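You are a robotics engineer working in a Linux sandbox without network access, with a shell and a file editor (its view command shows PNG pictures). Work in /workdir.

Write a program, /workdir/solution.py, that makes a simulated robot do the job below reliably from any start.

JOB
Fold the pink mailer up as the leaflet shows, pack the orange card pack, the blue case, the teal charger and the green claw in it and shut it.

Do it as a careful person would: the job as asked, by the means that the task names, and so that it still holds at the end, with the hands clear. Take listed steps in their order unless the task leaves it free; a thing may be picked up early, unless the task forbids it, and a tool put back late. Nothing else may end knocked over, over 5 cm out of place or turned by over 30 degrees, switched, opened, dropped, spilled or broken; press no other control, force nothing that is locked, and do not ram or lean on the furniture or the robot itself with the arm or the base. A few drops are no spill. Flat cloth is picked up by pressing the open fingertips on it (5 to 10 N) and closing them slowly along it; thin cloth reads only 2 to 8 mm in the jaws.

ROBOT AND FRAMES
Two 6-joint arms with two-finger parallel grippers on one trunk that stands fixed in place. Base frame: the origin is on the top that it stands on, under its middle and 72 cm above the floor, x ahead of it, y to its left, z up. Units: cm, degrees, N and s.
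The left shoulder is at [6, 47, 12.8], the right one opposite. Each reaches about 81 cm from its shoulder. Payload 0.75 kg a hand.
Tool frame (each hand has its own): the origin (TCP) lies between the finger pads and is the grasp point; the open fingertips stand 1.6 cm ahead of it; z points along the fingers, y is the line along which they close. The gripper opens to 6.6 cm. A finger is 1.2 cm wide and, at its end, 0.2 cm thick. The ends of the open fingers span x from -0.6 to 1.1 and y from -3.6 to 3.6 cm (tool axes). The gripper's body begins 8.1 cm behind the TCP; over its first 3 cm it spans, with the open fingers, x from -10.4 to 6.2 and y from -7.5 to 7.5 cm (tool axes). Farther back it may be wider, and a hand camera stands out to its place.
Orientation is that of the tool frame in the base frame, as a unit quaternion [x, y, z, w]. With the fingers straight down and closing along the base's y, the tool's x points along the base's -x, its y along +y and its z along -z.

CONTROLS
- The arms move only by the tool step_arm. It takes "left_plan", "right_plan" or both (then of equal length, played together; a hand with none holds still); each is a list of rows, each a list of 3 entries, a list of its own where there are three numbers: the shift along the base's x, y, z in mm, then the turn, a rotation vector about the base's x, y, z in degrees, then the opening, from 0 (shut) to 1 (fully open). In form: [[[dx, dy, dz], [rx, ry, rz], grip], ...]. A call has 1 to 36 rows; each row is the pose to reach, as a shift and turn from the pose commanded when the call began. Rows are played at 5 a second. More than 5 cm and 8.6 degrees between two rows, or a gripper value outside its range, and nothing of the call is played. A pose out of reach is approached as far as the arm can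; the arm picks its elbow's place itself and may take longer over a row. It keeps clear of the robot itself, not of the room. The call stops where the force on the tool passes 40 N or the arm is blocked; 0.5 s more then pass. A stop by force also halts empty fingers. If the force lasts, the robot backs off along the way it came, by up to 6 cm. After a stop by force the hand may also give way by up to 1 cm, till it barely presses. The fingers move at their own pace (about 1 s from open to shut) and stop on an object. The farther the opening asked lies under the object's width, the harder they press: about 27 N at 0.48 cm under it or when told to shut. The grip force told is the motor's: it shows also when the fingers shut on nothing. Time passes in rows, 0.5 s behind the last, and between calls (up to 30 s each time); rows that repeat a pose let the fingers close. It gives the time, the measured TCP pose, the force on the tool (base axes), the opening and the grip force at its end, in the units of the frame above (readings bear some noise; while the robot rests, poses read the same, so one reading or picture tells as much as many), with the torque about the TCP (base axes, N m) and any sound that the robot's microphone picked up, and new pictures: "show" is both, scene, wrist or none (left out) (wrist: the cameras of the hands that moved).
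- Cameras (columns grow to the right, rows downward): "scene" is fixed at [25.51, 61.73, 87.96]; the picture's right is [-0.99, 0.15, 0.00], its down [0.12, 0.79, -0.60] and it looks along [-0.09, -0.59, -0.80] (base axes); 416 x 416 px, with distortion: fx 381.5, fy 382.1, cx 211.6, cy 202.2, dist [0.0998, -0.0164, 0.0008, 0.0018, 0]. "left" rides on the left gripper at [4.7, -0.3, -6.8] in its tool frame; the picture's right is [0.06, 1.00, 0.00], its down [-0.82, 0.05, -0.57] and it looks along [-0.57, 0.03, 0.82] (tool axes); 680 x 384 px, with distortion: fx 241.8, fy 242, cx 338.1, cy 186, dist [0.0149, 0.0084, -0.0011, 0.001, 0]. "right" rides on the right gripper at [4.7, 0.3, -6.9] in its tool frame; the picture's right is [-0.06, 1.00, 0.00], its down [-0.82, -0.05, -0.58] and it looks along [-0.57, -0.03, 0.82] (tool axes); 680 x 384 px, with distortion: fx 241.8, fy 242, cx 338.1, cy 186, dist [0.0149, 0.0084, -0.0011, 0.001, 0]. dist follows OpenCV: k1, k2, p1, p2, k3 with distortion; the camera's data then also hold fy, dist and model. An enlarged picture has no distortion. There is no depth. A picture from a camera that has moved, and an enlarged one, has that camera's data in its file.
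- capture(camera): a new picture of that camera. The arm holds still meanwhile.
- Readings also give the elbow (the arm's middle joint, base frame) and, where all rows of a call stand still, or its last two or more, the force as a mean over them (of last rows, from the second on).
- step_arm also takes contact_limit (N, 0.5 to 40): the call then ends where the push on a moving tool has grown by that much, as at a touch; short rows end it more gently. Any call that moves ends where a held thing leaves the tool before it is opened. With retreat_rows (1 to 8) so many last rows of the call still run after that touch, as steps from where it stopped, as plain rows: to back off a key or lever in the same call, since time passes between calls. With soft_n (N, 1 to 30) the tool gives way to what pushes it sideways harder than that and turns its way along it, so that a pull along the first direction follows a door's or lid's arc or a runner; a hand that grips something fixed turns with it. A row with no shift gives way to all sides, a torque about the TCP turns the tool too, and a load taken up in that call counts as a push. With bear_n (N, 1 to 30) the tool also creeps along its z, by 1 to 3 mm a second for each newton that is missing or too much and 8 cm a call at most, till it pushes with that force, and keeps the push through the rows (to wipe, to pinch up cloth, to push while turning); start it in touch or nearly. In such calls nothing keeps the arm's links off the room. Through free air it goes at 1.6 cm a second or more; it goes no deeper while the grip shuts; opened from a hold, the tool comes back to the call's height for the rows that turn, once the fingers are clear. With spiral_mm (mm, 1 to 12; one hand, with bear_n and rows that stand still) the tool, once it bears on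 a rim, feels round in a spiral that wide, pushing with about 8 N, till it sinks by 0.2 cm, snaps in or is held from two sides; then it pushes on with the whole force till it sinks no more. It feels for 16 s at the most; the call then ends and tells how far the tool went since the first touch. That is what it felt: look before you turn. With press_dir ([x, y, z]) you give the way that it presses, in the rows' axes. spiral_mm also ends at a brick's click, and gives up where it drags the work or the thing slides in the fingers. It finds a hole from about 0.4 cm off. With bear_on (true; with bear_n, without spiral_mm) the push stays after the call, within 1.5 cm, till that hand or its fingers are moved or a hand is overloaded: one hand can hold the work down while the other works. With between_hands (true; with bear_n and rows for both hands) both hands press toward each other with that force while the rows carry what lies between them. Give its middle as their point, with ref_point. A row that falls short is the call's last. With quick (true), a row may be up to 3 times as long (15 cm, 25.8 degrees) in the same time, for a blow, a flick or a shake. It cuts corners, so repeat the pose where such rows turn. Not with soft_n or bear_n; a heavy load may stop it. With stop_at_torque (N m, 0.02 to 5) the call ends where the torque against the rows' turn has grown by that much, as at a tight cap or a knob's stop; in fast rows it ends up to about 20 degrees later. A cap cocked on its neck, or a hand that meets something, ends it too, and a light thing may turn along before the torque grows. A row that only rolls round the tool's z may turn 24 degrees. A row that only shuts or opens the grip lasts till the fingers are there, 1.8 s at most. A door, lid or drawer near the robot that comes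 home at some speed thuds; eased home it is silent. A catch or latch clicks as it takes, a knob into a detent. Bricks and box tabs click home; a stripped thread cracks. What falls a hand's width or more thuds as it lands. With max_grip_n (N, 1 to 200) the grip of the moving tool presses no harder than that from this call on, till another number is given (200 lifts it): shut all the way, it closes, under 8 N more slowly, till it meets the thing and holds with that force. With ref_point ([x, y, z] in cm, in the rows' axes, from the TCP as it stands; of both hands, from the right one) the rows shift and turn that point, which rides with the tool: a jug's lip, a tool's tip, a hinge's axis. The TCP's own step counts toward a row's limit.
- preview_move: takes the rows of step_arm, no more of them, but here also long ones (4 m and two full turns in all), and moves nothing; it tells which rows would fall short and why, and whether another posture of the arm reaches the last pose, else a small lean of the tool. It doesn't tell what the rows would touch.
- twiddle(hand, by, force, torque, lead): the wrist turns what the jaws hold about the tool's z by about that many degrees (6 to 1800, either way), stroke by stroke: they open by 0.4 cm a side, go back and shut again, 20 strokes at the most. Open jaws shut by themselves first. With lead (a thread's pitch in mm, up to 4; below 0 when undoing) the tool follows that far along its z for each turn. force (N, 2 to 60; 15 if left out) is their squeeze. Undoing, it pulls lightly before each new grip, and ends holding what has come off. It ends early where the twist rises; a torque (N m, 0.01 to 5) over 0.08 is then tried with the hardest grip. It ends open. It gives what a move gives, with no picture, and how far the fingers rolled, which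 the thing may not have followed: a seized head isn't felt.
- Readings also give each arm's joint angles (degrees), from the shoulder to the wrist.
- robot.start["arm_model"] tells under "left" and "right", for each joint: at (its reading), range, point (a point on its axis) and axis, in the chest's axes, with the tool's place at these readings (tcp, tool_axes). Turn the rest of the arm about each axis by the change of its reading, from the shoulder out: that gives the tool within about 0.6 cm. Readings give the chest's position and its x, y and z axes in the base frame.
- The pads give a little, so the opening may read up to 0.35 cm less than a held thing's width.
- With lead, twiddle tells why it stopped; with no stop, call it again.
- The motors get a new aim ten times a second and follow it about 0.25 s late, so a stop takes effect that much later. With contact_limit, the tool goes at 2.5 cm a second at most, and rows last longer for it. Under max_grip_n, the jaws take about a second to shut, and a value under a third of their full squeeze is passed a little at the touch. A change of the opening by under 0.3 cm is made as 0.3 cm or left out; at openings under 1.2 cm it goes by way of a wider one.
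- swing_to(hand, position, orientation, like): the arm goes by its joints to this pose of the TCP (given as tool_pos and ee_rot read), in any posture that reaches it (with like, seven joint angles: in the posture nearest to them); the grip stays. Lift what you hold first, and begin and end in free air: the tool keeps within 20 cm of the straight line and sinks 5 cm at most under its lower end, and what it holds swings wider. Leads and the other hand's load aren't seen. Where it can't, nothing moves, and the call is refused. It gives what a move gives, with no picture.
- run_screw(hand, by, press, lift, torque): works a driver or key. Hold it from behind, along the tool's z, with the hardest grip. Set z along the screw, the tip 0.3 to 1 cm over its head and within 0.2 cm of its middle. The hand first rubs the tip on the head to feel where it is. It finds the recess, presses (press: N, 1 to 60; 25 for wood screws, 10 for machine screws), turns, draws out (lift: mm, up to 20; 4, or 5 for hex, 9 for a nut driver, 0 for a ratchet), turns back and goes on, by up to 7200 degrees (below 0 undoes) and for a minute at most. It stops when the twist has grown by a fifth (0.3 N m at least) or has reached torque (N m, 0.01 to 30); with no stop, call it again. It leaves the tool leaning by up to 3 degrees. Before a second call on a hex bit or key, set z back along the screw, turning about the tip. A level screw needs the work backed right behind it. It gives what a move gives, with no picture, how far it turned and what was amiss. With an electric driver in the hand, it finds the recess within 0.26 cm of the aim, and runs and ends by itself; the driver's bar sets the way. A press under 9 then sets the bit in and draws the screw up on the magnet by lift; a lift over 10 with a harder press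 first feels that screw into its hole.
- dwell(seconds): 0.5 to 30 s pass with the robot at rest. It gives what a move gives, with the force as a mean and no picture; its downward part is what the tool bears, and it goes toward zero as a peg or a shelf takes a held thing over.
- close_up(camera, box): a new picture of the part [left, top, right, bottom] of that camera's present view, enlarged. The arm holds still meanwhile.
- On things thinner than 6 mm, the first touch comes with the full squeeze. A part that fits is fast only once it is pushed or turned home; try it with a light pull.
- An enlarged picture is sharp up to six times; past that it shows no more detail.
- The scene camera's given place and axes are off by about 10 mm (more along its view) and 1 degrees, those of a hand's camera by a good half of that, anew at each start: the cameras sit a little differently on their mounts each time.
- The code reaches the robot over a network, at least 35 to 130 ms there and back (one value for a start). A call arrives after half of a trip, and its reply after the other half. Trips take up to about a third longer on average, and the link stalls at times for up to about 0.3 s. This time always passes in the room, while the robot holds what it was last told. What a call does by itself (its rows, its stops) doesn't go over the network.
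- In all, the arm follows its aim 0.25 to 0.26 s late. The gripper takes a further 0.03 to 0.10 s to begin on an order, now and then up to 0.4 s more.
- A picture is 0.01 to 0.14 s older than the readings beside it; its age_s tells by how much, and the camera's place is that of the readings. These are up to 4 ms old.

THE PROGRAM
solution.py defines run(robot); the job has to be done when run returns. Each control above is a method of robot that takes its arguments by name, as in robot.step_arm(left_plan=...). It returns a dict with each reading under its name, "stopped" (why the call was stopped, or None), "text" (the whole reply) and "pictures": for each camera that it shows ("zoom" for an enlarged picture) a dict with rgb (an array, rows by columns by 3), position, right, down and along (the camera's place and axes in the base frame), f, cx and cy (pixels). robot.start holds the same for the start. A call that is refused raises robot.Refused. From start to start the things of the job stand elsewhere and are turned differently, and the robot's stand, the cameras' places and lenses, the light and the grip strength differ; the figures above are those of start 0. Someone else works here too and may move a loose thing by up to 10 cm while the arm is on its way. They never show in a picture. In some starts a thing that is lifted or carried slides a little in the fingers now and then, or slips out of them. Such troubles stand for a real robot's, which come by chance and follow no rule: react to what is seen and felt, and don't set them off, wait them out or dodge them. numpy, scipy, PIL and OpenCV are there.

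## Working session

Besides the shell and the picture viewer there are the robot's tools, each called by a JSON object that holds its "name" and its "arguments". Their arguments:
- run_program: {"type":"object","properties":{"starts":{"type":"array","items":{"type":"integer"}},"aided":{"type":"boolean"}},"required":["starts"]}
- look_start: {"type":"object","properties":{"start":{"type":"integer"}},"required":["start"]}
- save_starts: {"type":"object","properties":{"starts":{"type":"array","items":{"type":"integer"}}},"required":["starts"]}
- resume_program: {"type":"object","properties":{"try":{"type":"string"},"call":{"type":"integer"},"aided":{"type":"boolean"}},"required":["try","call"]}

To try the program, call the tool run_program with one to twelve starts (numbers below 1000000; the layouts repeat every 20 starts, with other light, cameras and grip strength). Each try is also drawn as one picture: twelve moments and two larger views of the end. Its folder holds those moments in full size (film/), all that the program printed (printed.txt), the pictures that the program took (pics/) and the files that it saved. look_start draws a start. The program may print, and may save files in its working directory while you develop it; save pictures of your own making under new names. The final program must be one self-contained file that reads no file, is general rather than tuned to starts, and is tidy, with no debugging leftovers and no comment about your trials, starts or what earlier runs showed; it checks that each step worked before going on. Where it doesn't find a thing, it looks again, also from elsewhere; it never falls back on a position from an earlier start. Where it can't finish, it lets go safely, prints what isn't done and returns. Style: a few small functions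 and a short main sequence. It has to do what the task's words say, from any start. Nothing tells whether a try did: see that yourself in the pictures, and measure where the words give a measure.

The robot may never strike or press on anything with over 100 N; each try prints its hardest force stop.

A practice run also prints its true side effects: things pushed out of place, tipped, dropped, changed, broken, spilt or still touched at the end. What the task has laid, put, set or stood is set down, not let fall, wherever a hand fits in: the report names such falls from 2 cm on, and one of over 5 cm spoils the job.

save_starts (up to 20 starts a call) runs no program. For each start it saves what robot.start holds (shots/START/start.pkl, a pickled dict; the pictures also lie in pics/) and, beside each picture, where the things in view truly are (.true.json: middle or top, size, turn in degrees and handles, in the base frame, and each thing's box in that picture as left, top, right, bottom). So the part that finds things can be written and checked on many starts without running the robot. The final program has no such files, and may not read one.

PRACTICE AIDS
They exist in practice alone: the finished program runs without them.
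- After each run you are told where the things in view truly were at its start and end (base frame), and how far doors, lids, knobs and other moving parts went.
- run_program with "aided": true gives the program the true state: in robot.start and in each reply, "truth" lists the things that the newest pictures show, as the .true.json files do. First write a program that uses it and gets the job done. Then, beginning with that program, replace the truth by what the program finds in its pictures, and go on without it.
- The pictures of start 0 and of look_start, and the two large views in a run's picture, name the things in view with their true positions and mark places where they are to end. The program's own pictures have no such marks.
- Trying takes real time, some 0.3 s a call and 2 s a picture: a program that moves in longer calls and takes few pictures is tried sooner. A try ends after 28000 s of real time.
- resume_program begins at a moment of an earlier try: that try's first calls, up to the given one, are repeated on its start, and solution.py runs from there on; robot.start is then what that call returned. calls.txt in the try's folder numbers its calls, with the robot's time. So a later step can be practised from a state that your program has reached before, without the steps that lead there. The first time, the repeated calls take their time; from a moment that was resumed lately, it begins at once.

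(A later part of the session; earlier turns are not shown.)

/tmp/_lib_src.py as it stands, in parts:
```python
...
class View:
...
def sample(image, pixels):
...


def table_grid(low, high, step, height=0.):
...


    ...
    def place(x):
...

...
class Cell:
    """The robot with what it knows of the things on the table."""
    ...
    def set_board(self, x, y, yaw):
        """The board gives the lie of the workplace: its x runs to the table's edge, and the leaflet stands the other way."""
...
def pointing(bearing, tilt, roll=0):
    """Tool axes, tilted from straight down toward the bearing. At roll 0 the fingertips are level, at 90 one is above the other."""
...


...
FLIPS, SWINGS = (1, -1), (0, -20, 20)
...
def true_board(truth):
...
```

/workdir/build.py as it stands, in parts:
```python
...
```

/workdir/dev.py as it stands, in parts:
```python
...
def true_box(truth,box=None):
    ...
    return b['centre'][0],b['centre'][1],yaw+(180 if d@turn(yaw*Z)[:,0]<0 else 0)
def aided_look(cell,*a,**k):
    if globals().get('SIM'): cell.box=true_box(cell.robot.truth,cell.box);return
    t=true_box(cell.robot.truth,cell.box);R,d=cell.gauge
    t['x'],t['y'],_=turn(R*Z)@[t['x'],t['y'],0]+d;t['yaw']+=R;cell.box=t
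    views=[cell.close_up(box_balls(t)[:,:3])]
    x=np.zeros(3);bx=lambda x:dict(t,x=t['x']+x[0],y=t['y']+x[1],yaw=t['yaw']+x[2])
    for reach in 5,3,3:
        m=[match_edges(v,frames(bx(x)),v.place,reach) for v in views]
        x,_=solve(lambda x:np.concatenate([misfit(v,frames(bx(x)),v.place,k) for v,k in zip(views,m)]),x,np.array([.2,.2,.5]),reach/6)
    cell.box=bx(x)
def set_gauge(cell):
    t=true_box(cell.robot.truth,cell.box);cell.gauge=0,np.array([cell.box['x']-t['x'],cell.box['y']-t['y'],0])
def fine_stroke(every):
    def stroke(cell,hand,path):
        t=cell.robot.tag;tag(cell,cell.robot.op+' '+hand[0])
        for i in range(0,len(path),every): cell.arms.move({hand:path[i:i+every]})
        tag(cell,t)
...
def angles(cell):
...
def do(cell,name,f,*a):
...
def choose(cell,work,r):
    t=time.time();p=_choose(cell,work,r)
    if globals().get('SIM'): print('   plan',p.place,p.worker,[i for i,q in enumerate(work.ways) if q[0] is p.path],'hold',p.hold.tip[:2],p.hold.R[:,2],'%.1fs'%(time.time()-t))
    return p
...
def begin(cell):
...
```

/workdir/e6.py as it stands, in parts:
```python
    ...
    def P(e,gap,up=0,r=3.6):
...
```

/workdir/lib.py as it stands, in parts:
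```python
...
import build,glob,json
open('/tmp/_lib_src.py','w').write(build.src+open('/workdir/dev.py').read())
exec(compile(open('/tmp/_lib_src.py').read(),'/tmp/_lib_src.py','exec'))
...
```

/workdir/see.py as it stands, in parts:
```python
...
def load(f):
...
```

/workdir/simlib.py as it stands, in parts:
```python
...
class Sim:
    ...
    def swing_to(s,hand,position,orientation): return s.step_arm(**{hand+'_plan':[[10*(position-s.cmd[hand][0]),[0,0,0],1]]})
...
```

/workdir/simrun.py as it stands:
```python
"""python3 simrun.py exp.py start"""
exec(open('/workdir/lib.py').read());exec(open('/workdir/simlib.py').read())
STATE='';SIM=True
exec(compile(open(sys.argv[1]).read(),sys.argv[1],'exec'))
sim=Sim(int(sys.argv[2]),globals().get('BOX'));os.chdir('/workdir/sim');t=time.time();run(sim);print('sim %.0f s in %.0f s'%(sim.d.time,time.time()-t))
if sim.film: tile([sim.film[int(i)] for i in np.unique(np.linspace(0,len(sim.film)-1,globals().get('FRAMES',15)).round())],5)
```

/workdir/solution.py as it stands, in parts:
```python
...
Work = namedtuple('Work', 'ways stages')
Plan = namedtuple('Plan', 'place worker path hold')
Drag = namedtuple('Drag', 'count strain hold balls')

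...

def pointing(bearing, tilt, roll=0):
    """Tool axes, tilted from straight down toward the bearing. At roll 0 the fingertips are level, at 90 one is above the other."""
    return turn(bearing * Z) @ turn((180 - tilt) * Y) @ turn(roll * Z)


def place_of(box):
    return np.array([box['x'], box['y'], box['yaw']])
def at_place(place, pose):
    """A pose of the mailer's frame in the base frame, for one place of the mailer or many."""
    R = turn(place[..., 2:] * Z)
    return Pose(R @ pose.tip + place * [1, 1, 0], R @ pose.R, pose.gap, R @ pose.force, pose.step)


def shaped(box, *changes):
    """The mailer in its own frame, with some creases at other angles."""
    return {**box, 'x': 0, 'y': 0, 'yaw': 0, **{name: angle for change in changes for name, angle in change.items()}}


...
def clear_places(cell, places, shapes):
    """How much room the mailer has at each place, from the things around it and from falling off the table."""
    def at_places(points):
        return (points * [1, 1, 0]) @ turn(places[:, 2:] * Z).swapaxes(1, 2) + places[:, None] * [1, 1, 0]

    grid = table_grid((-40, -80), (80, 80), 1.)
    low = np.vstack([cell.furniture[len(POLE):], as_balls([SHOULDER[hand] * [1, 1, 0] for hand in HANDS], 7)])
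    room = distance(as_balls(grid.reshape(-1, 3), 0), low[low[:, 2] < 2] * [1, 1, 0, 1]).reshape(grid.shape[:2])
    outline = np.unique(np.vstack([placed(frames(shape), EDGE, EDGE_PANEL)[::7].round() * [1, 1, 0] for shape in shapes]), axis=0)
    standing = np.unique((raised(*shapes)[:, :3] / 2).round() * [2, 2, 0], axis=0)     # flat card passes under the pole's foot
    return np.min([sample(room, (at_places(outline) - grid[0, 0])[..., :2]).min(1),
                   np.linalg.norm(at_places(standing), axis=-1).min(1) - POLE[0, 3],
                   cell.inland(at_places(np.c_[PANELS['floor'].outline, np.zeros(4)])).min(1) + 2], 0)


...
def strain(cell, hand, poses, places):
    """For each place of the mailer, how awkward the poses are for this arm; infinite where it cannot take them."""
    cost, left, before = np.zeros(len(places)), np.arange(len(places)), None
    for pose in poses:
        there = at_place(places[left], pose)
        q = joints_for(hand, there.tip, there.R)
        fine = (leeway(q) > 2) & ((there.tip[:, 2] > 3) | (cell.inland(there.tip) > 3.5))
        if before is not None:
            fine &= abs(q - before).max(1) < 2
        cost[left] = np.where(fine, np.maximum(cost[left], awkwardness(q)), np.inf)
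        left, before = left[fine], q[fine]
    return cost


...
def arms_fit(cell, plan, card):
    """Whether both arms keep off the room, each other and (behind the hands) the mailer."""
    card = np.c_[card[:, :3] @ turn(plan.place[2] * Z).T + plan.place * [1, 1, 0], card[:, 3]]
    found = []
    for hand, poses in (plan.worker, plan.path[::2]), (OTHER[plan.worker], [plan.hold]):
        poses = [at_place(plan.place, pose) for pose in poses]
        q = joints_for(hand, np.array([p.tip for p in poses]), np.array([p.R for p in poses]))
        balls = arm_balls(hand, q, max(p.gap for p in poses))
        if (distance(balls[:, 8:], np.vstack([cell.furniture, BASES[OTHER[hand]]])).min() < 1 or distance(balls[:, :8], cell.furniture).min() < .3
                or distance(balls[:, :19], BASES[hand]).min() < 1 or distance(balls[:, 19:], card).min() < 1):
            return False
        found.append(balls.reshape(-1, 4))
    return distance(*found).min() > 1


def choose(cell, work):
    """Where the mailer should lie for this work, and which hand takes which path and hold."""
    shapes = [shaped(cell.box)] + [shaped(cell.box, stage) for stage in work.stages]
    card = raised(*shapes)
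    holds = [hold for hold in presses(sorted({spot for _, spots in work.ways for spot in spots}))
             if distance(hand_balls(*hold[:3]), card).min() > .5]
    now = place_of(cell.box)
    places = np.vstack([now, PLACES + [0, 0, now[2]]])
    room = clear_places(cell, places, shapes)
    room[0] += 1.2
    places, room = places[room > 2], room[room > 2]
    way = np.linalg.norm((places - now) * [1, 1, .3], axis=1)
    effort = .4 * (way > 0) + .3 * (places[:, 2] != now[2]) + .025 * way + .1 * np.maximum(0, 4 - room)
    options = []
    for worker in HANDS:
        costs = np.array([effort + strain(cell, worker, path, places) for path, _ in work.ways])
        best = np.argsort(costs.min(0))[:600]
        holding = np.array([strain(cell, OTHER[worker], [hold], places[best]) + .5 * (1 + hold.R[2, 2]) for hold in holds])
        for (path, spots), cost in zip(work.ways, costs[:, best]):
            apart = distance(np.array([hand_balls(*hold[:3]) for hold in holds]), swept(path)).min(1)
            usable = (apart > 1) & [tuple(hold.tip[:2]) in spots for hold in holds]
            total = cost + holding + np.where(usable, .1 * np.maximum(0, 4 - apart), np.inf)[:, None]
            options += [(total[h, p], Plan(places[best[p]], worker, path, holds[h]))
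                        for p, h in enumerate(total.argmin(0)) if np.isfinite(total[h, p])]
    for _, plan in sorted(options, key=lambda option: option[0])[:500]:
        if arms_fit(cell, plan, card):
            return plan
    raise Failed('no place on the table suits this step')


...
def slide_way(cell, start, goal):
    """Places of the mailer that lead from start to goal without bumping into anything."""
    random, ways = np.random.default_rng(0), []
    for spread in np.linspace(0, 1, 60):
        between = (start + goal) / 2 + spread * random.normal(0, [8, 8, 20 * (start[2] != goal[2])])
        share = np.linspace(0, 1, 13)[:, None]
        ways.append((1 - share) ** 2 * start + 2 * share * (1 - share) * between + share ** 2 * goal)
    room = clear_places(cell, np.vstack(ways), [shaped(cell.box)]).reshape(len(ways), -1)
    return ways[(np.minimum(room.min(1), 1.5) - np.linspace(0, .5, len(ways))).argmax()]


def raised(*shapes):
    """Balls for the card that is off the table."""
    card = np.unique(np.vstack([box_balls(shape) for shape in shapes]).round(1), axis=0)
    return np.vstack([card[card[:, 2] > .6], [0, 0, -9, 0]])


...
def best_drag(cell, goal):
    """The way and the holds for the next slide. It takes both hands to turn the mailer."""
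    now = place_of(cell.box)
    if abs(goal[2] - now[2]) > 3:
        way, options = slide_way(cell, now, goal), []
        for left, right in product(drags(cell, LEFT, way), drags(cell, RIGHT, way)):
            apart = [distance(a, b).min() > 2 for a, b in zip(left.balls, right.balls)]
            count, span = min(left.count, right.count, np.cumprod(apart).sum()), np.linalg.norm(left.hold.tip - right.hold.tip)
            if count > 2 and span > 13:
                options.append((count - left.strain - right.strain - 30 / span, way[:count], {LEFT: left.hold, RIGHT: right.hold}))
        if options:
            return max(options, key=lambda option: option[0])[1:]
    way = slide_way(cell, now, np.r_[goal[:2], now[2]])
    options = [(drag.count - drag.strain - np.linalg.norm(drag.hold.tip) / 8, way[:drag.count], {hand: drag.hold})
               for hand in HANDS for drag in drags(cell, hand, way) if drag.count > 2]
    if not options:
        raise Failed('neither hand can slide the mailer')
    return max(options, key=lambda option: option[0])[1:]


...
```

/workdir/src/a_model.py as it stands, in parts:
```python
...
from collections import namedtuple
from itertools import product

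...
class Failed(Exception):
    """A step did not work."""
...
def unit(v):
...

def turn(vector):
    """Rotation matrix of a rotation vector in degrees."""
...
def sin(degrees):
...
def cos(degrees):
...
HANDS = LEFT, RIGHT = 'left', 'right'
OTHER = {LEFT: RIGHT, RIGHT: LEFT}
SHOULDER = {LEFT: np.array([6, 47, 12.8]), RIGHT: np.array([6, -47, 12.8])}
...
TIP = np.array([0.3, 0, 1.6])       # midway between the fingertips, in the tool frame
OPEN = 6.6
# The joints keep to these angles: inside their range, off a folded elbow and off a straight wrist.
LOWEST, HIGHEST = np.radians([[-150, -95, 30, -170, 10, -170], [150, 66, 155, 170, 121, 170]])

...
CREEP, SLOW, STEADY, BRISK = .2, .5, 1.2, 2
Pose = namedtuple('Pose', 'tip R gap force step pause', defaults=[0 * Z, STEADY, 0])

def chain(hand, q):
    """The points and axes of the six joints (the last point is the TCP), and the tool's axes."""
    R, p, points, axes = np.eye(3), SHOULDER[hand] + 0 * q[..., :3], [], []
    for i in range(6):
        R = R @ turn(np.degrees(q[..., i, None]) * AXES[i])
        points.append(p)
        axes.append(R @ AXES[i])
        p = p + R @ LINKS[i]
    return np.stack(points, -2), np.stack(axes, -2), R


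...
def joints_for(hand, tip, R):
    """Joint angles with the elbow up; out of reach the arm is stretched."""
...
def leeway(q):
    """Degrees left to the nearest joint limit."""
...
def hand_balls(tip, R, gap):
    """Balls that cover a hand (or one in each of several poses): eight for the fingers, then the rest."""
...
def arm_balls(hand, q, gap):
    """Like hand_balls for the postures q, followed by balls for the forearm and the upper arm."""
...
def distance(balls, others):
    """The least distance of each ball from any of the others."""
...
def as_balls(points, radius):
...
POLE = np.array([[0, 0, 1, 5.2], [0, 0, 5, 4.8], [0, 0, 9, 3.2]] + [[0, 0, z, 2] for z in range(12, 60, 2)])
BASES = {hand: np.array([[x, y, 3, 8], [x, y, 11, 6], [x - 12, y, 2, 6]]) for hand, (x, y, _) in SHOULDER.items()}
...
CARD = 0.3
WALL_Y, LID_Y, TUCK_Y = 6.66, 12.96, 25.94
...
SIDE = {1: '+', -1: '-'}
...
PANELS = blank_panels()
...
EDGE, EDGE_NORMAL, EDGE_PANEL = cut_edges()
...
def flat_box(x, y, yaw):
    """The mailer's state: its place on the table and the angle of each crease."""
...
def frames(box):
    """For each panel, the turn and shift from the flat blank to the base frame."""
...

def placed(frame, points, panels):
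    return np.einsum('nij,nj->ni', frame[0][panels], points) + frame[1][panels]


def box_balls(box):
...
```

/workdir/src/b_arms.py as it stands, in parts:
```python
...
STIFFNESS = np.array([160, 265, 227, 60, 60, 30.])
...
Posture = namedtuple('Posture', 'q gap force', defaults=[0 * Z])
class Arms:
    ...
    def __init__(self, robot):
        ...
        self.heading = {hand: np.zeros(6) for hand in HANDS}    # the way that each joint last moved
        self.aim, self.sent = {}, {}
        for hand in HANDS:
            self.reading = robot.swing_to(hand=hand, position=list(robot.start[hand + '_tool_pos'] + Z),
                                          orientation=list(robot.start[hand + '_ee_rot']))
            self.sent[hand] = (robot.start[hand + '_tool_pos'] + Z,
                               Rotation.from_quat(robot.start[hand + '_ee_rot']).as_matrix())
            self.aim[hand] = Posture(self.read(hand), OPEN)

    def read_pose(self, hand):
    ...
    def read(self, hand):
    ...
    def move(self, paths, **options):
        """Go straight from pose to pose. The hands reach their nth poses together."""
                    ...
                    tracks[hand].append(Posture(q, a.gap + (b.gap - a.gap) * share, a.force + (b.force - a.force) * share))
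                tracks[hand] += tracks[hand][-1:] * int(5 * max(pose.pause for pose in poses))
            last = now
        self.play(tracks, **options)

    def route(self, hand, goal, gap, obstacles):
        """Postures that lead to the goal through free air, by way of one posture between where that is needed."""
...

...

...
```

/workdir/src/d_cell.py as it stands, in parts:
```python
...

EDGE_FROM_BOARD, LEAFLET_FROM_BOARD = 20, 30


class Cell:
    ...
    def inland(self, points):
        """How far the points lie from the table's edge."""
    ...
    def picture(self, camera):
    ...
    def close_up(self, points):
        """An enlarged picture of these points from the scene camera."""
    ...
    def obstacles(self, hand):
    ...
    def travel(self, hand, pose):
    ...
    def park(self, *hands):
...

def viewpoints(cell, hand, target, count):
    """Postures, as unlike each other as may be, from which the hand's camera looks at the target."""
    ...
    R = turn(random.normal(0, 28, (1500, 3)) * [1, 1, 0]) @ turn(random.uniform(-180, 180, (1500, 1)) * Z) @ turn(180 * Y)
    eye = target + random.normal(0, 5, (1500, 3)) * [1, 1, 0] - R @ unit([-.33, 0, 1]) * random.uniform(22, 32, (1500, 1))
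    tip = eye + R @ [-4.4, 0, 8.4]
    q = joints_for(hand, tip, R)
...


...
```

```bash
cd /workdir
python3 - <<'E'
import re
p='src/b_arms.py';s=open(p).read()
s=s.replace('''        self.aim, self.sent = {}, {}
        for hand in HANDS:
            self.reading = robot.swing_to(hand=hand, position=list(robot.start[hand + '_tool_pos'] + Z),
                                          orientation=list(robot.start[hand + '_ee_rot']))
            self.sent[hand] = (robot.start[hand + '_tool_pos'] + Z,
                               Rotation.from_quat(robot.start[hand + '_ee_rot']).as_matrix())
            self.aim[hand] = Posture(self.read(hand), OPEN)
''','''        self.reading, self.aim, self.sent = robot.start, {}, {}
        self.anchor()

    def anchor(self):
        """Rows count from the commanded pose, which is not told at the start or after a stop: command a known one."""
        for hand in HANDS:
            position, R = self.read_pose(hand)
            self.reading = self.robot.swing_to(hand=hand, position=(position + Z).tolist(), orientation=list(self.reading[hand + '_ee_rot']))
            self.sent[hand] = position + Z, R
            self.aim[hand] = Posture(self.read(hand) + self.offset[hand], self.reading[hand + '_finger_gap'])
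''')
s=s.replace('''                tracks[hand] += tracks[hand][-1:] * int(5 * max(pose.pause for pose in poses))
''','')
s=s.replace('''    def route(self''','''    def insist(self, hand, pose):
        """Stay for the pose's pause and push as hard as it takes to get there, up to the pose's force."""
        points, axes, _ = chain(hand, self.aim[hand].q)
        way, push = unit(pose.force), np.linalg.norm(self.aim[hand].force)
        give = ((np.cross(axes, pose.tip - points) @ way) ** 2 / STIFFNESS).sum() / 100
        for _ in range(pose.pause):
            self.move({hand: [pose._replace(force=push * way)] * 2})
            push = np.clip(push + .8 * (pose.tip - self.pose(hand).tip) @ way / give, 0, np.linalg.norm(pose.force))

    def follow(self, hand, path):
        for pause, poses in groupby(path, lambda pose: pose.pause):
            if pause:
                self.insist(hand, next(poses))
            else:
                self.move({hand: list(poses)})

    def route(self''')
open(p,'w').write(s)
p='src/a_model.py';s=open(p).read()
s=s.replace('from itertools import product','from itertools import groupby, product')
open(p,'w').write(s)

p='src/d_cell.py';s=open(p).read()
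s=s.replace('''def viewpoints(''','''def watch(cell, hand, target, reach=32, attempt=0):
    """Turn the hand's camera on the target from the arm's own side, and from elsewhere with each attempt."""
    toward = np.degrees(np.arctan2(*(target - SHOULDER[hand])[1::-1]))
    sides = np.roll([0, 35, -35], -attempt)
    R = np.array([pointing(toward + side, tilt) for side in sides for tilt in (18, 8, -4)])
    q = joints_for(hand, target + R @ (LENS_TO_TIP - reach * SIGHT), R)
    room = distance(arm_balls(hand, q, OPEN), cell.obstacles(hand)).min(1)
    best = np.minimum(np.minimum(room, leeway(q)), 3).argmax()
    if abs(q[best] - cell.arms.aim[hand].q).max() > .08:
        cell.swing(hand, np.clip(q[best], LOWEST, HIGHEST))


def viewpoints(''')
s=s.replace('''R @ unit([-.33, 0, 1]) *''','''R @ SIGHT *''').replace('R @ [-4.4, 0, 8.4]','R @ LENS_TO_TIP')
s=s.replace('''LEAFLET_FROM_BOARD = 20, 30
''','''LEAFLET_FROM_BOARD = 20, 30
LENS_TO_TIP, SIGHT = np.array([-4.4, 0, 8.4]), unit([-.33, 0, 1])     # in the tool frame; the sight passes the fingers
''')
open(p,'w').write(s)
p='src/a_model.py';s=open(p).read()
s=s.replace('''def chain(hand''','''def pointing(bearing, tilt, roll=0):
    """Tool axes, tilted from straight down toward the bearing. At roll 0 the fingertips are level, at 90 one is above the other."""
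    return turn(bearing * Z) @ turn((180 - tilt) * Y) @ turn(roll * Z)


def chain(hand''')
open(p,'w').write(s)
E
cat > src/e_plan.py <<'E'


# ---------------------------------------------------------------- one hand holds, the other works

# In the mailer's frame: the paths that would do a work, the holds that would do for it (short paths that are
# taken backward to let go), and the creases' angles that it goes through.
Work = namedtuple('Work', 'paths holds stages')
Plan = namedtuple('Plan', 'place worker path hold')
Drag = namedtuple('Drag', 'count strain hold balls')

PLACES = np.array([(x, y, yaw) for x in range(8, 41, 2) for y in range(-34, 35, 2) for yaw in range(-180, 180, 10)], float)
HOLD_FORCE, DRAG_FORCE = 12, 5


def place_of(box):
    return np.array([box['x'], box['y'], box['yaw']])


def at_place(place, pose):
    """A pose of the mailer's frame in the base frame, for one place of the mailer or many."""
    R = turn(place[..., 2:] * Z)
    return pose._replace(tip=R @ pose.tip + place * [1, 1, 0], R=R @ pose.R, force=R @ pose.force)


def on_box(cell, path):
    return [at_place(place_of(cell.box), pose) for pose in path]


def shaped(box, changes=()):
    """The mailer in its own frame, with some creases at other angles."""
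    return {**box, 'x': 0, 'y': 0, 'yaw': 0, **dict(changes)}


def raised(*shapes):
    """Balls for the card that is off the table."""
    card = np.unique(np.vstack([box_balls(shape) for shape in shapes]).round(1), axis=0)
    return np.vstack([card[card[:, 2] > .6], [0, 0, -9, 0]])


def presses(*spots):
    """Holds with the shut fingers on card that lies on the table."""
    holds = []
    for (x, y), tilt, bearing, roll in product(spots, (10, 28, 44), range(0, 360, 30), (0, 90, -90)):
        tip, R = np.array([x, y, CARD + (.2 if roll else .6) * sin(tilt)]), pointing(bearing, tilt, roll)
        holds.append([Pose(tip + 3 * Z, R, 0), Pose(tip + .6 * Z, R, 0), Pose(tip, R, 0, step=SLOW), Pose(tip, R, 0, -HOLD_FORCE * Z)])
    return holds


def pinch(shape, name, spot, slant, flip):
    """A hold on a panel at a spot of the blank. At slant 0 the hand comes over the edge that faces the crease."""
    R, shift = frame_of(shape, name)
    y, z = flip * Z, -turn(slant * Z) @ PANELS[name].outward
    tip, R = R @ [*spot, CARD / 2] + shift, R @ np.transpose([np.cross(y, z), y, z])
    return [Pose(tip - 5 * R[:, 2], R, 4), Pose(tip, R, 4), Pose(tip, R, 0), Pose(tip, R, 0), Pose(tip, R, 0)]


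def clear_places(cell, places, shapes):
    """How much room the mailer has at each place, from the things around it and from falling off the table."""
    def at_places(points):
        return (points * [1, 1, 0]) @ turn(places[:, 2:] * Z).swapaxes(1, 2) + places[:, None] * [1, 1, 0]

    grid = table_grid((-40, -80), (80, 80), 1.)
    low = np.vstack([cell.furniture[len(POLE):], as_balls([SHOULDER[hand] * [1, 1, 0] for hand in HANDS], 7)])
    room = distance(as_balls(grid.reshape(-1, 3), 0), low[low[:, 2] < 2] * [1, 1, 0, 1]).reshape(grid.shape[:2])
    outline = np.unique(np.vstack([placed(frames(shape), EDGE, EDGE_PANEL)[::7].round() * [1, 1, 0] for shape in shapes]), axis=0)
    standing = np.unique((raised(*shapes)[:, :3] / 2).round() * [2, 2, 0], axis=0)     # flat card passes under the pole's foot
    return np.min([sample(room, (at_places(outline) - grid[0, 0])[..., :2]).min(1),
                   np.linalg.norm(at_places(standing), axis=-1).min(1) - POLE[0, 3],
                   cell.inland(at_places(np.c_[PANELS['floor'].outline, np.zeros(4)])).min(1) + 2], 0)


def awkwardness(q):
    return np.maximum(0, 1 - leeway(q) / 25) ** 2 + np.maximum(0, abs(q[..., 3]) - 1.4) ** 2 + 2 * np.maximum(0, abs(q[..., 2] - 1.7) - .6)


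def strain(cell, hand, poses, places):
    """For each place of the mailer, how awkward the poses are for this arm; infinite where it cannot take them."""
    cost, left, before = np.zeros(len(places)), np.arange(len(places)), None
    for pose in poses:
        there = at_place(places[left], pose)
        q = joints_for(hand, there.tip, there.R)
        fine = (leeway(q) > 2) & ((there.tip[:, 2] > 3) | (cell.inland(there.tip) > 3.5))
        if before is not None:
            fine &= abs(q - before).max(1) < 2
        cost[left] = np.where(fine, np.maximum(cost[left], awkwardness(q)), np.inf)
        left, before = left[fine], q[fine]
    return cost


def swept(path):
    return np.array([hand_balls(*pose[:3]) for pose in path])


def arms_fit(cell, plan, card):
    """Whether both arms keep off the room, each other and (behind the hands) the mailer."""
    card = np.c_[card[:, :3] @ turn(plan.place[2] * Z).T + plan.place * [1, 1, 0], card[:, 3]]
    found = []
    for hand, poses in (plan.worker, plan.path[::2] + plan.path[-1:]), (OTHER[plan.worker], plan.hold[::3]):
        poses = [at_place(plan.place, pose) for pose in poses]
        q = joints_for(hand, np.array([p.tip for p in poses]), np.array([p.R for p in poses]))
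        balls = arm_balls(hand, q, max(p.gap for p in poses))
        if (distance(balls[:, 8:], np.vstack([cell.furniture, BASES[OTHER[hand]]])).min() < 1 or distance(balls[:, :8], cell.furniture).min() < .3
                or distance(balls[:, :19], BASES[hand]).min() < 1 or distance(balls[:, 19:], card).min() < 1):
            return False
        found.append(balls.reshape(-1, 4))
    return distance(*found).min() > 1


def choose(cell, work, reluctance):
    """Where the mailer should lie for this work, and which hand takes which path and hold."""
    shapes = [shaped(cell.box)] + [shaped(cell.box, stage) for stage in work.stages]
    card, still = raised(*shapes), box_balls(shapes[0])
    still = still[np.ptp([box_balls(shape) for shape in shapes], axis=0).max(1) < .01]
    holds = [hold for hold in work.holds if distance(swept(hold[-1:])[0, 0 if hold[0].gap == 0 else 8:], card).min() > .5]
    now = place_of(cell.box)
    places = np.vstack([now, PLACES + [0, 0, now[2]]])
    room = clear_places(cell, places, shapes)
    room[0] += 1.2
    places, room = places[room > 2], room[room > 2]
    way = np.linalg.norm((places - now) * [1, 1, .3], axis=1)
    effort = reluctance * (way > 0) + (.3 * (places[:, 2] != now[2]) + .025 * way) * (.2 if has_handle(cell.box) else 1) + .1 * np.maximum(0, 4 - room)
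    scrape = [np.maximum(0, .5 - distance(swept(path)[:, 8:], still).min()) for path in work.paths]
    apart = [distance(swept([hold[-1] for hold in holds]), np.vstack(swept(path))).min(1) for path in work.paths]
    options = []
    for worker in HANDS:
        costs = np.array([effort + strain(cell, worker, path, places) + cost for path, cost in zip(work.paths, scrape)])
        best = np.argsort(costs.min(0))[:900]
        holding = np.array([strain(cell, OTHER[worker], hold[::3], places[best]) + .04 * hold[-1].force @ (-Z - hold[-1].R[:, 2]) for hold in holds])
        for path, cost, gaps in zip(work.paths, costs[:, best], apart):
            total = cost + holding + np.where(gaps > 1, .1 * np.maximum(0, 4 - gaps), np.inf)[:, None]
            options += [(total[h, p], Plan(places[best[p]], worker, path, holds[h]))
                        for p, h in enumerate(total.argmin(0)) if np.isfinite(total[h, p])]
    for cost, plan in sorted(options, key=lambda option: option[0])[:500]:
        if arms_fit(cell, plan, card):
            return plan
    raise Failed('no place on the table suits this step')


def has_handle(box):
    return box['front'] > 60


def slide_way(cell, start, goal):
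    """Places of the mailer that lead from start to goal without bumping into anything."""
    random, ways = np.random.default_rng(0), []
    for spread in np.linspace(0, 1, 60):
        between = (start + goal) / 2 + spread * random.normal(0, [8, 8, 20 * (start[2] != goal[2])])
        share = np.linspace(0, 1, 13)[:, None]
        ways.append((1 - share) ** 2 * start + 2 * share * (1 - share) * between + share ** 2 * goal)
    room = clear_places(cell, np.vstack(ways), [shaped(cell.box)]).reshape(len(ways), -1)
    return ways[(np.minimum(room.min(1), 1.5) - np.linspace(0, .5, len(ways))).argmax()]


def drag(cell, hand, holds, way):
    """The hold with which this hand takes the mailer through most places of the way."""
    R = turn(way[:, 2:] * Z)
    tips = np.array([R @ hold[-1].tip for hold in holds]) + way * [1, 1, 0]
    q = joints_for(hand, tips, np.array([R @ hold[-1].R for hold in holds]))
    balls = arm_balls(hand, q, 0)
    local = np.concatenate([(balls[..., :3] - way[:, None] * [1, 1, 0]) @ R, balls[..., 3:]], -1)[:, :, 8:]
    fine = ((leeway(q) > 8) & (abs(np.diff(q, axis=1, prepend=q[:, :1])).max(-1) < 1) & (cell.inland(tips) + tips[..., 2] > 4)
            & (distance(balls, cell.furniture).min(-1) > 1.5) & (distance(local, raised(shaped(cell.box))).min(-1) > .7))
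    counts = fine.cumprod(1).sum(1)
    strains = (awkwardness(q) * fine.cumprod(1)).max(1) + [1 + hold[-1].R[2, 2] for hold in holds]
    best = (counts - strains).argmax()
    return Drag(counts[best], strains[best], holds[best], balls[best])


def best_drag(cell, goal):
    """The way and the holds for the next slide. Until the front wall gives a handle, it takes both hands to turn the blank."""
    now = place_of(cell.box)
    way, options = slide_way(cell, now, goal), []
    if has_handle(cell.box):
        groups = [[pinch(shaped(cell.box), 'front', (x, -10.3), slant, flip) for x, slant, flip in product((-3, 3), (0, -20, 20), FLIPS)]]
    else:
        groups = [presses(spot) for spot in [(x, 0) for x in range(-21, 22, 7)] + [(-5, 20), (5, 20)]]
        for left, right in product(*([drag(cell, hand, holds, way) for holds in groups] for hand in HANDS)):
            apart = [distance(a, b).min() > 2 for a, b in zip(left.balls, right.balls)]
            count, span = min(left.count, right.count, np.cumprod(apart).sum()), np.linalg.norm(left.hold[0].tip - right.hold[0].tip)
            if count > 2 and span > 13 and abs(goal[2] - now[2]) > 3:
                options.append((count - left.strain - right.strain - 30 / span, way[:count], {LEFT: left.hold, RIGHT: right.hold}))
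        way = slide_way(cell, now, np.r_[goal[:2], now[2]])
    options = options or [(one.count - one.strain - np.linalg.norm(one.hold[-1].tip) / 8, way[:one.count], {hand: one.hold})
                          for hand, holds in product(HANDS, groups) if (one := drag(cell, hand, holds, way)).count > 2]
    if not options:
        raise Failed('neither hand can slide the mailer')
    return max(options, key=lambda option: option[0])[1:]


def take_hold(cell, hand, hold):
    path = on_box(cell, hold)
    cell.travel(hand, path[0])
    cell.arms.follow(hand, path[1:])


def slide(cell, goal):
    """Slide the mailer toward a place, as far as one hold allows."""
    way, holds = best_drag(cell, goal)
    cell.park(*HANDS)
    paths = {}
    for hand, hold in holds.items():
        take_hold(cell, hand, hold)
        poses = [at_place(place, hold[-1]) for place in way]
        paths[hand] = [b._replace(force=b.force + b.force.any() * DRAG_FORCE * unit(b.tip - a.tip)) for a, b in zip(poses, poses[1:])]
    cell.arms.move(paths)
    cell.box.update(zip(('x', 'y', 'yaw'), way[-1]))
    cell.arms.move({hand: on_box(cell, hold[-2::-1]) for hand, hold in holds.items()})
    look(cell)


def perform(cell, work):
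    """Bring the mailer to a place that suits the work, hold it there and do the work."""
    for reluctance in .4, .8, 1.2, 2, 3, 5, 9, 9:
        plan = choose(cell, work, reluctance)
        if (plan.place == place_of(cell.box)).all():
            break
        slide(cell, plan.place)
    else:
        raise Failed('the mailer does not slide to where it is needed')
    holder = OTHER[plan.worker]
    release = on_box(cell, plan.hold[-2::-1])
    cell.park(plan.worker)
    take_hold(cell, holder, plan.hold)
    path = on_box(cell, plan.path)
    cell.travel(plan.worker, path[0])
    stroke(cell, plan.worker, path[1:])
    cell.arms.follow(holder, release)
    look(cell)


def stroke(cell, hand, path):
    cell.arms.follow(hand, path)
E
cat > src/f_fold.py <<'E'


# ---------------------------------------------------------------- the folds

END = {name: float((panel.outline @ panel.outward[:2]).max()) for name, panel in PANELS.items()}
SETTING_TIME = 9        # seconds for which a crease is held; it then springs back to about 0.6 of that angle
CREASE_TORQUE = .9      # N cm for each cm of crease
SWINGS = 0, -20, 20


class Crease:
    """Polar coordinates round a panel's crease, at an offset along it. Angle 0 is the panel unfolded."""

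    def __init__(self, shape, name, offset=0):
        panel = PANELS[name]
        R, shift = frame_of(shape, panel.parent)
        axis = abs(np.cross(panel.outward, Z))
        self.out, self.up = R @ panel.outward, R @ Z
        self.point = R @ (panel.crease + offset * axis) + shift
        self.length = END[name] - panel.crease @ panel.outward
        self.torque = CREASE_TORQUE * np.ptp(panel.outline @ axis[:2])
        self.edge = self.at(self.length, shape[name])

    def way(self, angle):
        return cos(angle) * self.out + sin(angle) * self.up

    def at(self, radius, angle):
        """A point on the outside of the panel."""
        return self.point + radius * self.way(angle) + CARD / 2 * self.way(angle - 90)

    def polar(self, point):
        out, up = (point - self.point) @ self.out, (point - self.point) @ self.up
        return np.hypot(out, up), np.degrees(np.arctan2(up, out))

    def resistance(self, radius, angle):
        return self.torque / radius * self.way(angle + 90)

    def tool(self, angle, flip, swing=0):
        """Axes of a hand that comes from this angle; the finger `flip` is ahead of the other as the panel folds."""
        y, z = flip * self.way(angle + 90), -self.way(angle)
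        return turn(swing * self.up) @ np.transpose([np.cross(y, z), y, z])


def finger(which, point, R, gap=OPEN, **how):
    """The pose that puts the end of one finger (1 or -1 along the tool's y) at the point."""
    return Pose(point - which * R[:, 1] * gap / 2, R, gap, **how)


def arc(*corners):
    """Small steps from one (radius, angle) to the next."""
    return [point for a, b in zip(corners, corners[1:]) for point in np.linspace(a, b, 2 + int(abs(a[1] - b[1]) / 14))[1:]]


def lift_edge(box, flap, root, offset, spots):
    """The lower finger butts the flat flap and lifts it by friction. It stays ajar, so the second time the finger goes under."""
    flat, paths = flat_box(0, 0, 0), []
    near, far = Crease(flat, flap, offset), Crease(flat, root, offset)
    for flip, swing in product(FLIPS, SWINGS):
        path, out = [], near.out
        for crease, R, push, depth, top in (near, near.tool(PRY[0], flip), PRY[1], .15, PRY[2]), (far, near.tool(50, flip, swing), 0, .8, 58):
            corner = .6 * abs(R[:, 0] @ out) * out + .18 * abs(R[2, 1]) * Z
            edge, radius = near.edge + corner, crease.polar(near.edge)[0]
            path += [finger(-flip, edge + 1.6 * out + 3 * Z, R), finger(-flip, edge + .7 * out + .6 * Z, R)]
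            path += [finger(-flip, edge + ahead * out, R, force=force, step=CREEP)
                     for ahead, force in ((.5, -2 * Z), (0, -2 * Z - 3 * out), (-depth, -2 * Z - max(push, 3) * out))]
            inside = radius - depth if push else .9 * radius - .6
            path += [finger(-flip, crease.at(r, a) + corner, R, force=crease.resistance(r, a) - push * crease.way(a))
                     for r, a in arc((radius - depth, 0), (inside, 100 / radius), (inside, top))]
            path += [finger(-flip, crease.at(radius + 2.5, top - 150 / radius), R)]
        paths.append(path)
    return Work(paths, presses(*spots), [{flap: 45}, {root: 30}, {root: 60}])


def entry(crease, edge, overlap, R):
    """Poses that bring the shut fingers in behind a free edge, and the radius and angle at which they end."""
    radius, angle = crease.polar(edge)
    angle = max(angle - 200 / radius, 35 / radius)
    return [Pose(crease.at(radius + beyond, angle), R, 0) for beyond in (4, -overlap)], (radius - overlap, angle)


def fold_wall(box, wall, overfold):
    """Push the wall over from behind. The back wall is taken by the far end of the lid until it has passed upright."""
    shape, paths = shaped(box), []
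    offset, last, overlap, spots = (2.5, 'front', 1.3, [(2.5, 2), (-2, 2)]) if wall == 'front' else (0, 'tuck', 2.5, [(-21, 0), (21, 0)])
    crease = Crease(shape, wall, offset)
    for flip, swing in product(FLIPS, SWINGS):
        def tool(angle):
            return crease.tool(np.interp(angle, [100, 130], [48, 65]), flip, swing)

        path, start = entry(crease, Crease(shape, last, offset).edge, overlap, tool(0))
        path += [Pose(crease.at(r, a), tool(a), 0, crease.resistance(r, a))
                 for r, a in arc(start, (start[0], 105), (min(start[0], 12), 125), (5, 128))]
        path += [Pose(crease.at(5, overfold), tool(overfold), 0, 20 * crease.way(overfold + 90), CREEP, SETTING_TIME)]
        path += [Pose(crease.at(r, a), tool(a), 0) for r, a in ((5, 120), (5.5, 90), (9, 55))]
        paths.append(path)
    return Work(paths, presses(*spots), [{wall: angle} for angle in np.linspace(box[wall], overfold, 9)])


def sweeps(crease, start, overfold, tilts):
    """Paths on which the shut fingers sweep a panel round its upright crease."""
    paths, radius = [], crease.length - 1.4
    for tilt, roll in product(tilts, (0, 90, -90)):
        def pose(r, angle, **how):
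            away = crease.way(np.interp(angle, [0, 90], [-8, 45]))
            R = pointing(np.degrees(np.arctan2(*-away[1::-1])), tilt, roll)
            return Pose(crease.at(r, angle) + .3 * crease.way(angle - 90), R, 0, **how)

        path = [pose(radius + 4.5, start - 28), pose(radius, start - 28)]
        path += [pose(r, a, force=crease.resistance(r, a)) for r, a in arc((radius, start - 28), (radius, overfold - 12))]
        path += [pose(radius, overfold, force=6 * crease.way(overfold + 90), step=SLOW, pause=SETTING_TIME)]
        paths.append(path + [pose(radius, 115), pose(radius, 80), pose(radius + 3, 45)])
    return paths


def fold_ear(box, wall, side, overfold):
    """The fingers stay low, so that the wall gives way little."""
    name = f'{wall} ear{SIDE[side]}'
    crease = Crease(shaped(box, {wall: 90}), name, (WALL_Y + 1.6) * PANELS[wall].outward[1])
    return Work(sweeps(crease, box[name], overfold, (42, 55)), presses((-3 * side, 0), (-6 * side, 0)),
                [{name: angle} for angle in (45, 90, 120, overfold)])


def roll_side(box, side):
    """The leading finger stands the side up and rolls its inner wall over the ears while the other comes to lie
    outside the outer wall; then the two press the tabs home."""
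    outer, top, inner = (name + SIDE[side] for name in ('outer', 'top', 'inner'))
    shape, paths, bend = shaped(box), [], box[top] + box[inner]
    foot, head = Crease(shape, outer, -1), Crease(shaped(box, {outer: 91}), top, -1)
    for flip, lean in product(FLIPS, (0, 12, 24)):
        def pose(angle):
            slant = np.interp(angle, [90, 140], [-38, 0])
            point = head.at(4.3, angle) + head.length * head.way(min(angle, 90))
            gap = ((point - head.point) @ head.up + CARD) / cos(slant) if angle > 85 else OPEN * (angle - bend) / max(85 - bend, 1)
            return finger(flip, point, turn(-side * lean * head.up) @ head.tool(slant, flip), min(gap, OPEN),
                          force=head.resistance(5, angle) * (angle < 150), step=SLOW)

        path, start = entry(foot, Crease(shape, inner, -1).edge, 1.7, pose(0).R)
        path += [Pose(foot.at(r, a), pose(0).R, 0) for r, a in arc(start, foot.polar(head.at(5, bend)))]
        path += [pose(angle) for angle in np.r_[np.arange(bend + 10, 175, 10), 180]]
        last = path[-1]
        path += [last._replace(gap=.4)] * 4 + [last._replace(gap=2.5), Pose(last.tip - 8 * last.R[:, 2], last.R, 2.5)]
        paths.append(path)
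    stages = [{outer: 60}, {outer: 90}, {outer: 90, top: 50}] + [{outer: 90, top: 90, inner: angle} for angle in (0, 45, 90)]
    return Work(paths, presses((-4 * side, 0), (-6.5 * side, 0)), stages)
E
python3 - <<'E'
p='/workdir/src/a_model.py';s=open(p).read()
s=s.replace('''def placed(''','''def frame_of(box, name):
    return tuple(part[list(PANELS).index(name)] for part in frames(box))


def placed(''').replace("OPEN = 6.6\n","OPEN = 6.6\nFLIPS = 1, -1                       # the hand works the same when it is rolled by half a turn\n")
open(p,'w').write(s)
p='/workdir/dev.py';s=open(p).read()
a=s.index('def aided_look');b=s.index('def set_gauge')
s=s[:a]+'''def aided_look(cell,*a,**k):
    def update():
        t=true_box(cell.robot.truth,cell.box)
        if not globals().get('SIM'): t['x']+=cell.gauge[1][0];t['y']+=cell.gauge[1][1]
        cell.box=t
    update()
    if not globals().get('SIM'): cell.close_up(box_balls(cell.box)[:,:3]);update()
    for h in HANDS: watch(cell,h,place_of(cell.box)*[1,1,0]+3*Z)
    if not globals().get('SIM'):
        for h in HANDS: cell.picture(h)
    update()
'''+s[b:]
s=s.replace("cell.arms.move({hand:path[i:i+every]})","cell.arms.follow(hand,path[i:i+every])")
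s=s.replace("[i for i,q in enumerate(work.ways) if q[0] is p.path],'hold',p.hold.tip[:2],p.hold.R[:,2]","[i for i,q in enumerate(work.paths) if q is p.path],'hold',p.hold[-1].tip[:2],p.hold[-1].R[:,2]")
open(p,'w').write(s)
E
cat > e4.py <<'E'
look=aided_look;stroke=fine_stroke(4);PRY=72,8,48
def main(cell):
    begin(cell)
    do(cell,'lift f',lift_edge,'front','front',2.5,[(2.5,-1),(2.5,2)])
    do(cell,'front',fold_wall,'front',147)
    do(cell,'lift b',lift_edge,'tuck','back',0,[(0,0),(0,2)])
    do(cell,'back',fold_wall,'back',147)
    for s in(-1,1):
        n=SIDE[s]
        for w in('front','back'): do(cell,w+n,fold_ear,w,s,147)
        do(cell,'lift'+n,lift_edge,'inner'+n,'outer'+n,0,[(0,0),(4*s,0)]);do(cell,'roll'+n,roll_side,s)
E
time python3 simrun.py e4.py 10
```

```text
   plan [ 24.  -2. 107.] left [5] hold [2.5 2. ] [-0.   -0.69 -0.72] 1.0s
   plan [ 23.65  -2.18 106.65] left [5] hold [2.5 2. ] [-0.   -0.69 -0.72] 0.8s
23 lift f > front:26 x:24 y:-2 yaw:107
   plan [ 24.    -2.   136.52] left [3] hold [-2.  2.] [ 0.6  -0.35 -0.72] 0.8s
   plan [ 23.8   -2.25 134.07] left [3] hold [-2.  2.] [ 0.6  -0.35 -0.72] 0.7s
53 front > front:86 x:24 y:-2 yaw:134
   plan [ 24.     4.   194.08] right [2] hold [0. 0.] [-0.15 -0.09 -0.98] 0.7s
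   plan [ 24.     4.2  193.93] right [2] hold [0. 0.] [-0.15 -0.09 -0.98] 0.7s
74 lift b > front:86 back:6 tuck:17 x:24 y:4 yaw:194
choose:805 < choose:1126 < perform:883 < do:1123 < main:7 Failed('no place on the table suits this step')
sim 167 s in 35 s
real	0m36.063s
user	0m29.866s
sys	0m4.858s
```

```bash
cd /workdir && python3 sh.py s lrt 54 80 | cut -c1-230; cat > pl.py <<'E'
"""planning only: python3 pl.py starts steps"""
exec(open('/workdir/lib.py').read())
PRY=72,8,48
def fake(start):
    T={t['name']:t for c in('scene','left','right') for t in json.load(open(f'/workdir/shots/{start%20}/pics/000_{c}.true.json'))['things']}
    c=Cell.__new__(Cell);c.box=true_box(T);c.set_board(*true_board(T));c.T=T;return c
def why(cell,work):
    shapes=[shaped(cell.box)]+[shaped(cell.box,s) for s in work.stages];card=raised(*shapes)
    holds=[h for h in work.holds if distance(swept(h[-1:])[0,0 if h[0].gap==0 else 8:],card).min()>.5]
    room=clear_places(cell,PLACES,shapes);P=PLACES[room>2];print('holds',len(holds),'of',len(work.holds),'places',len(P))
    for w in HANDS:
        for i,p in enumerate(work.paths):
            c=strain(cell,w,p,P);ap=distance(swept([h[-1] for h in holds]),np.vstack(swept(p))).min(1)
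            print(w,i,np.isfinite(c).sum(),c.min().round(2),P[c.argmin()],'apart',(ap>1).sum())
E
cat > t1.py <<'E'
exec(open('pl.py').read())
c=fake(10);c.box.update(front=86,back=10,tuck=17);why(c,fold_wall(c.box,'back',147))
E
python3 t1.py
```

```text
66 lift b r  |l 0.0 -0.0 0.4 e 0.0 -0.0 -0.0 F 0 0 0 g-0.1|r -0.0 28.4 1.1 e -0.0 0.1 0.0 F 0 0 0 g6.6 fr86 M24.0 4.2 194 sound floor/LfA:11 floor/LfB:11 RfB/table:24 RfB/tuck:5
67 lift b r  |l 0.0 0.0 0.4 e 0.0 -0.1 -0.0 F 0 0 0 g-0.1|r 0.0 27.9 4.3 e 0.0 0.6 -0.2 F 0 0 0 g6.6 fr86 li5 tu17 M24.0 4.3 194 sound floor/LfA:13 floor/LfB:13 RfB/tuck:14
68 lift b r  |l 0.0 0.0 0.4 e 0.0 -0.0 -0.0 F 0 0 0 g-0.1|r 0.9 30.2 2.8 e -0.0 -0.0 -0.1 F 0 0 0 g6.6 fr86 tu17 M24.0 4.3 194 sound floor/LfA:12 floor/LfB:12 RfB/tuck:12
69 lift b r  |l 0.0 0.0 0.4 e 0.0 -0.0 -0.0 F 0 0 0 g-0.1|r 0.7 26.7 3.8 e -0.1 0.3 0.1 F 0 0 0 g6.6 fr86 li3 tu32 M24.0 4.3 194 sound floor/LfA:11 floor/LfB:12 RfB/table:27 RfB/tuck:5
70 lift b r  |l 0.0 0.1 0.4 e 0.0 -0.0 -0.0 F 0 0 0 g-0.1|r 0.8 16.3 20.8 e -0.0 0.0 -0.1 F 0 0 0 g6.6 fr86 ba46 li13 tu22 M24.0 4.3 194 sound floor/LfA:11 floor/LfB:11 RfB/tuck:3
71 lift b r  |l 0.0 0.1 0.4 e 0.0 0.0 -0.0 F 0 0 0 g-0.1|r 0.9 21.4 23.9 e 0.0 -0.0 0.1 F 0 0 0 g6.6 fr86 ba14 tu17 M24.0 4.3 194 sound floor/LfA:15 floor/LfB:15 RfB/tuck:1
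holds 63 of 216 places 994
left 0 0 inf [ 10. -22. -60.] apart 63
left 1 0 inf [ 10. -22. -60.] apart 63
left 2 0 inf [ 10. -22. -60.] apart 63
left 3 27 0.03 [ 22. -10. -20.] apart 63
left 4 15 0.28 [ 22. -10. -10.] apart 63
left 5 26 0.17 [ 22. -12. -20.] apart 63
right 0 65 0.0 [  22.   -8. -160.] apart 63
right 1 47 0.39 [  22.   -8. -160.] apart 63
right 2 74 0.0 [  22.  -12. -160.] apart 63
right 3 18 0.0 [ 30. -22.  80.] apart 63
right 4 22 0.0 [ 32. -20.  90.] apart 63
right 5 18 0.41 [ 32. -18.  90.] apart 63
```

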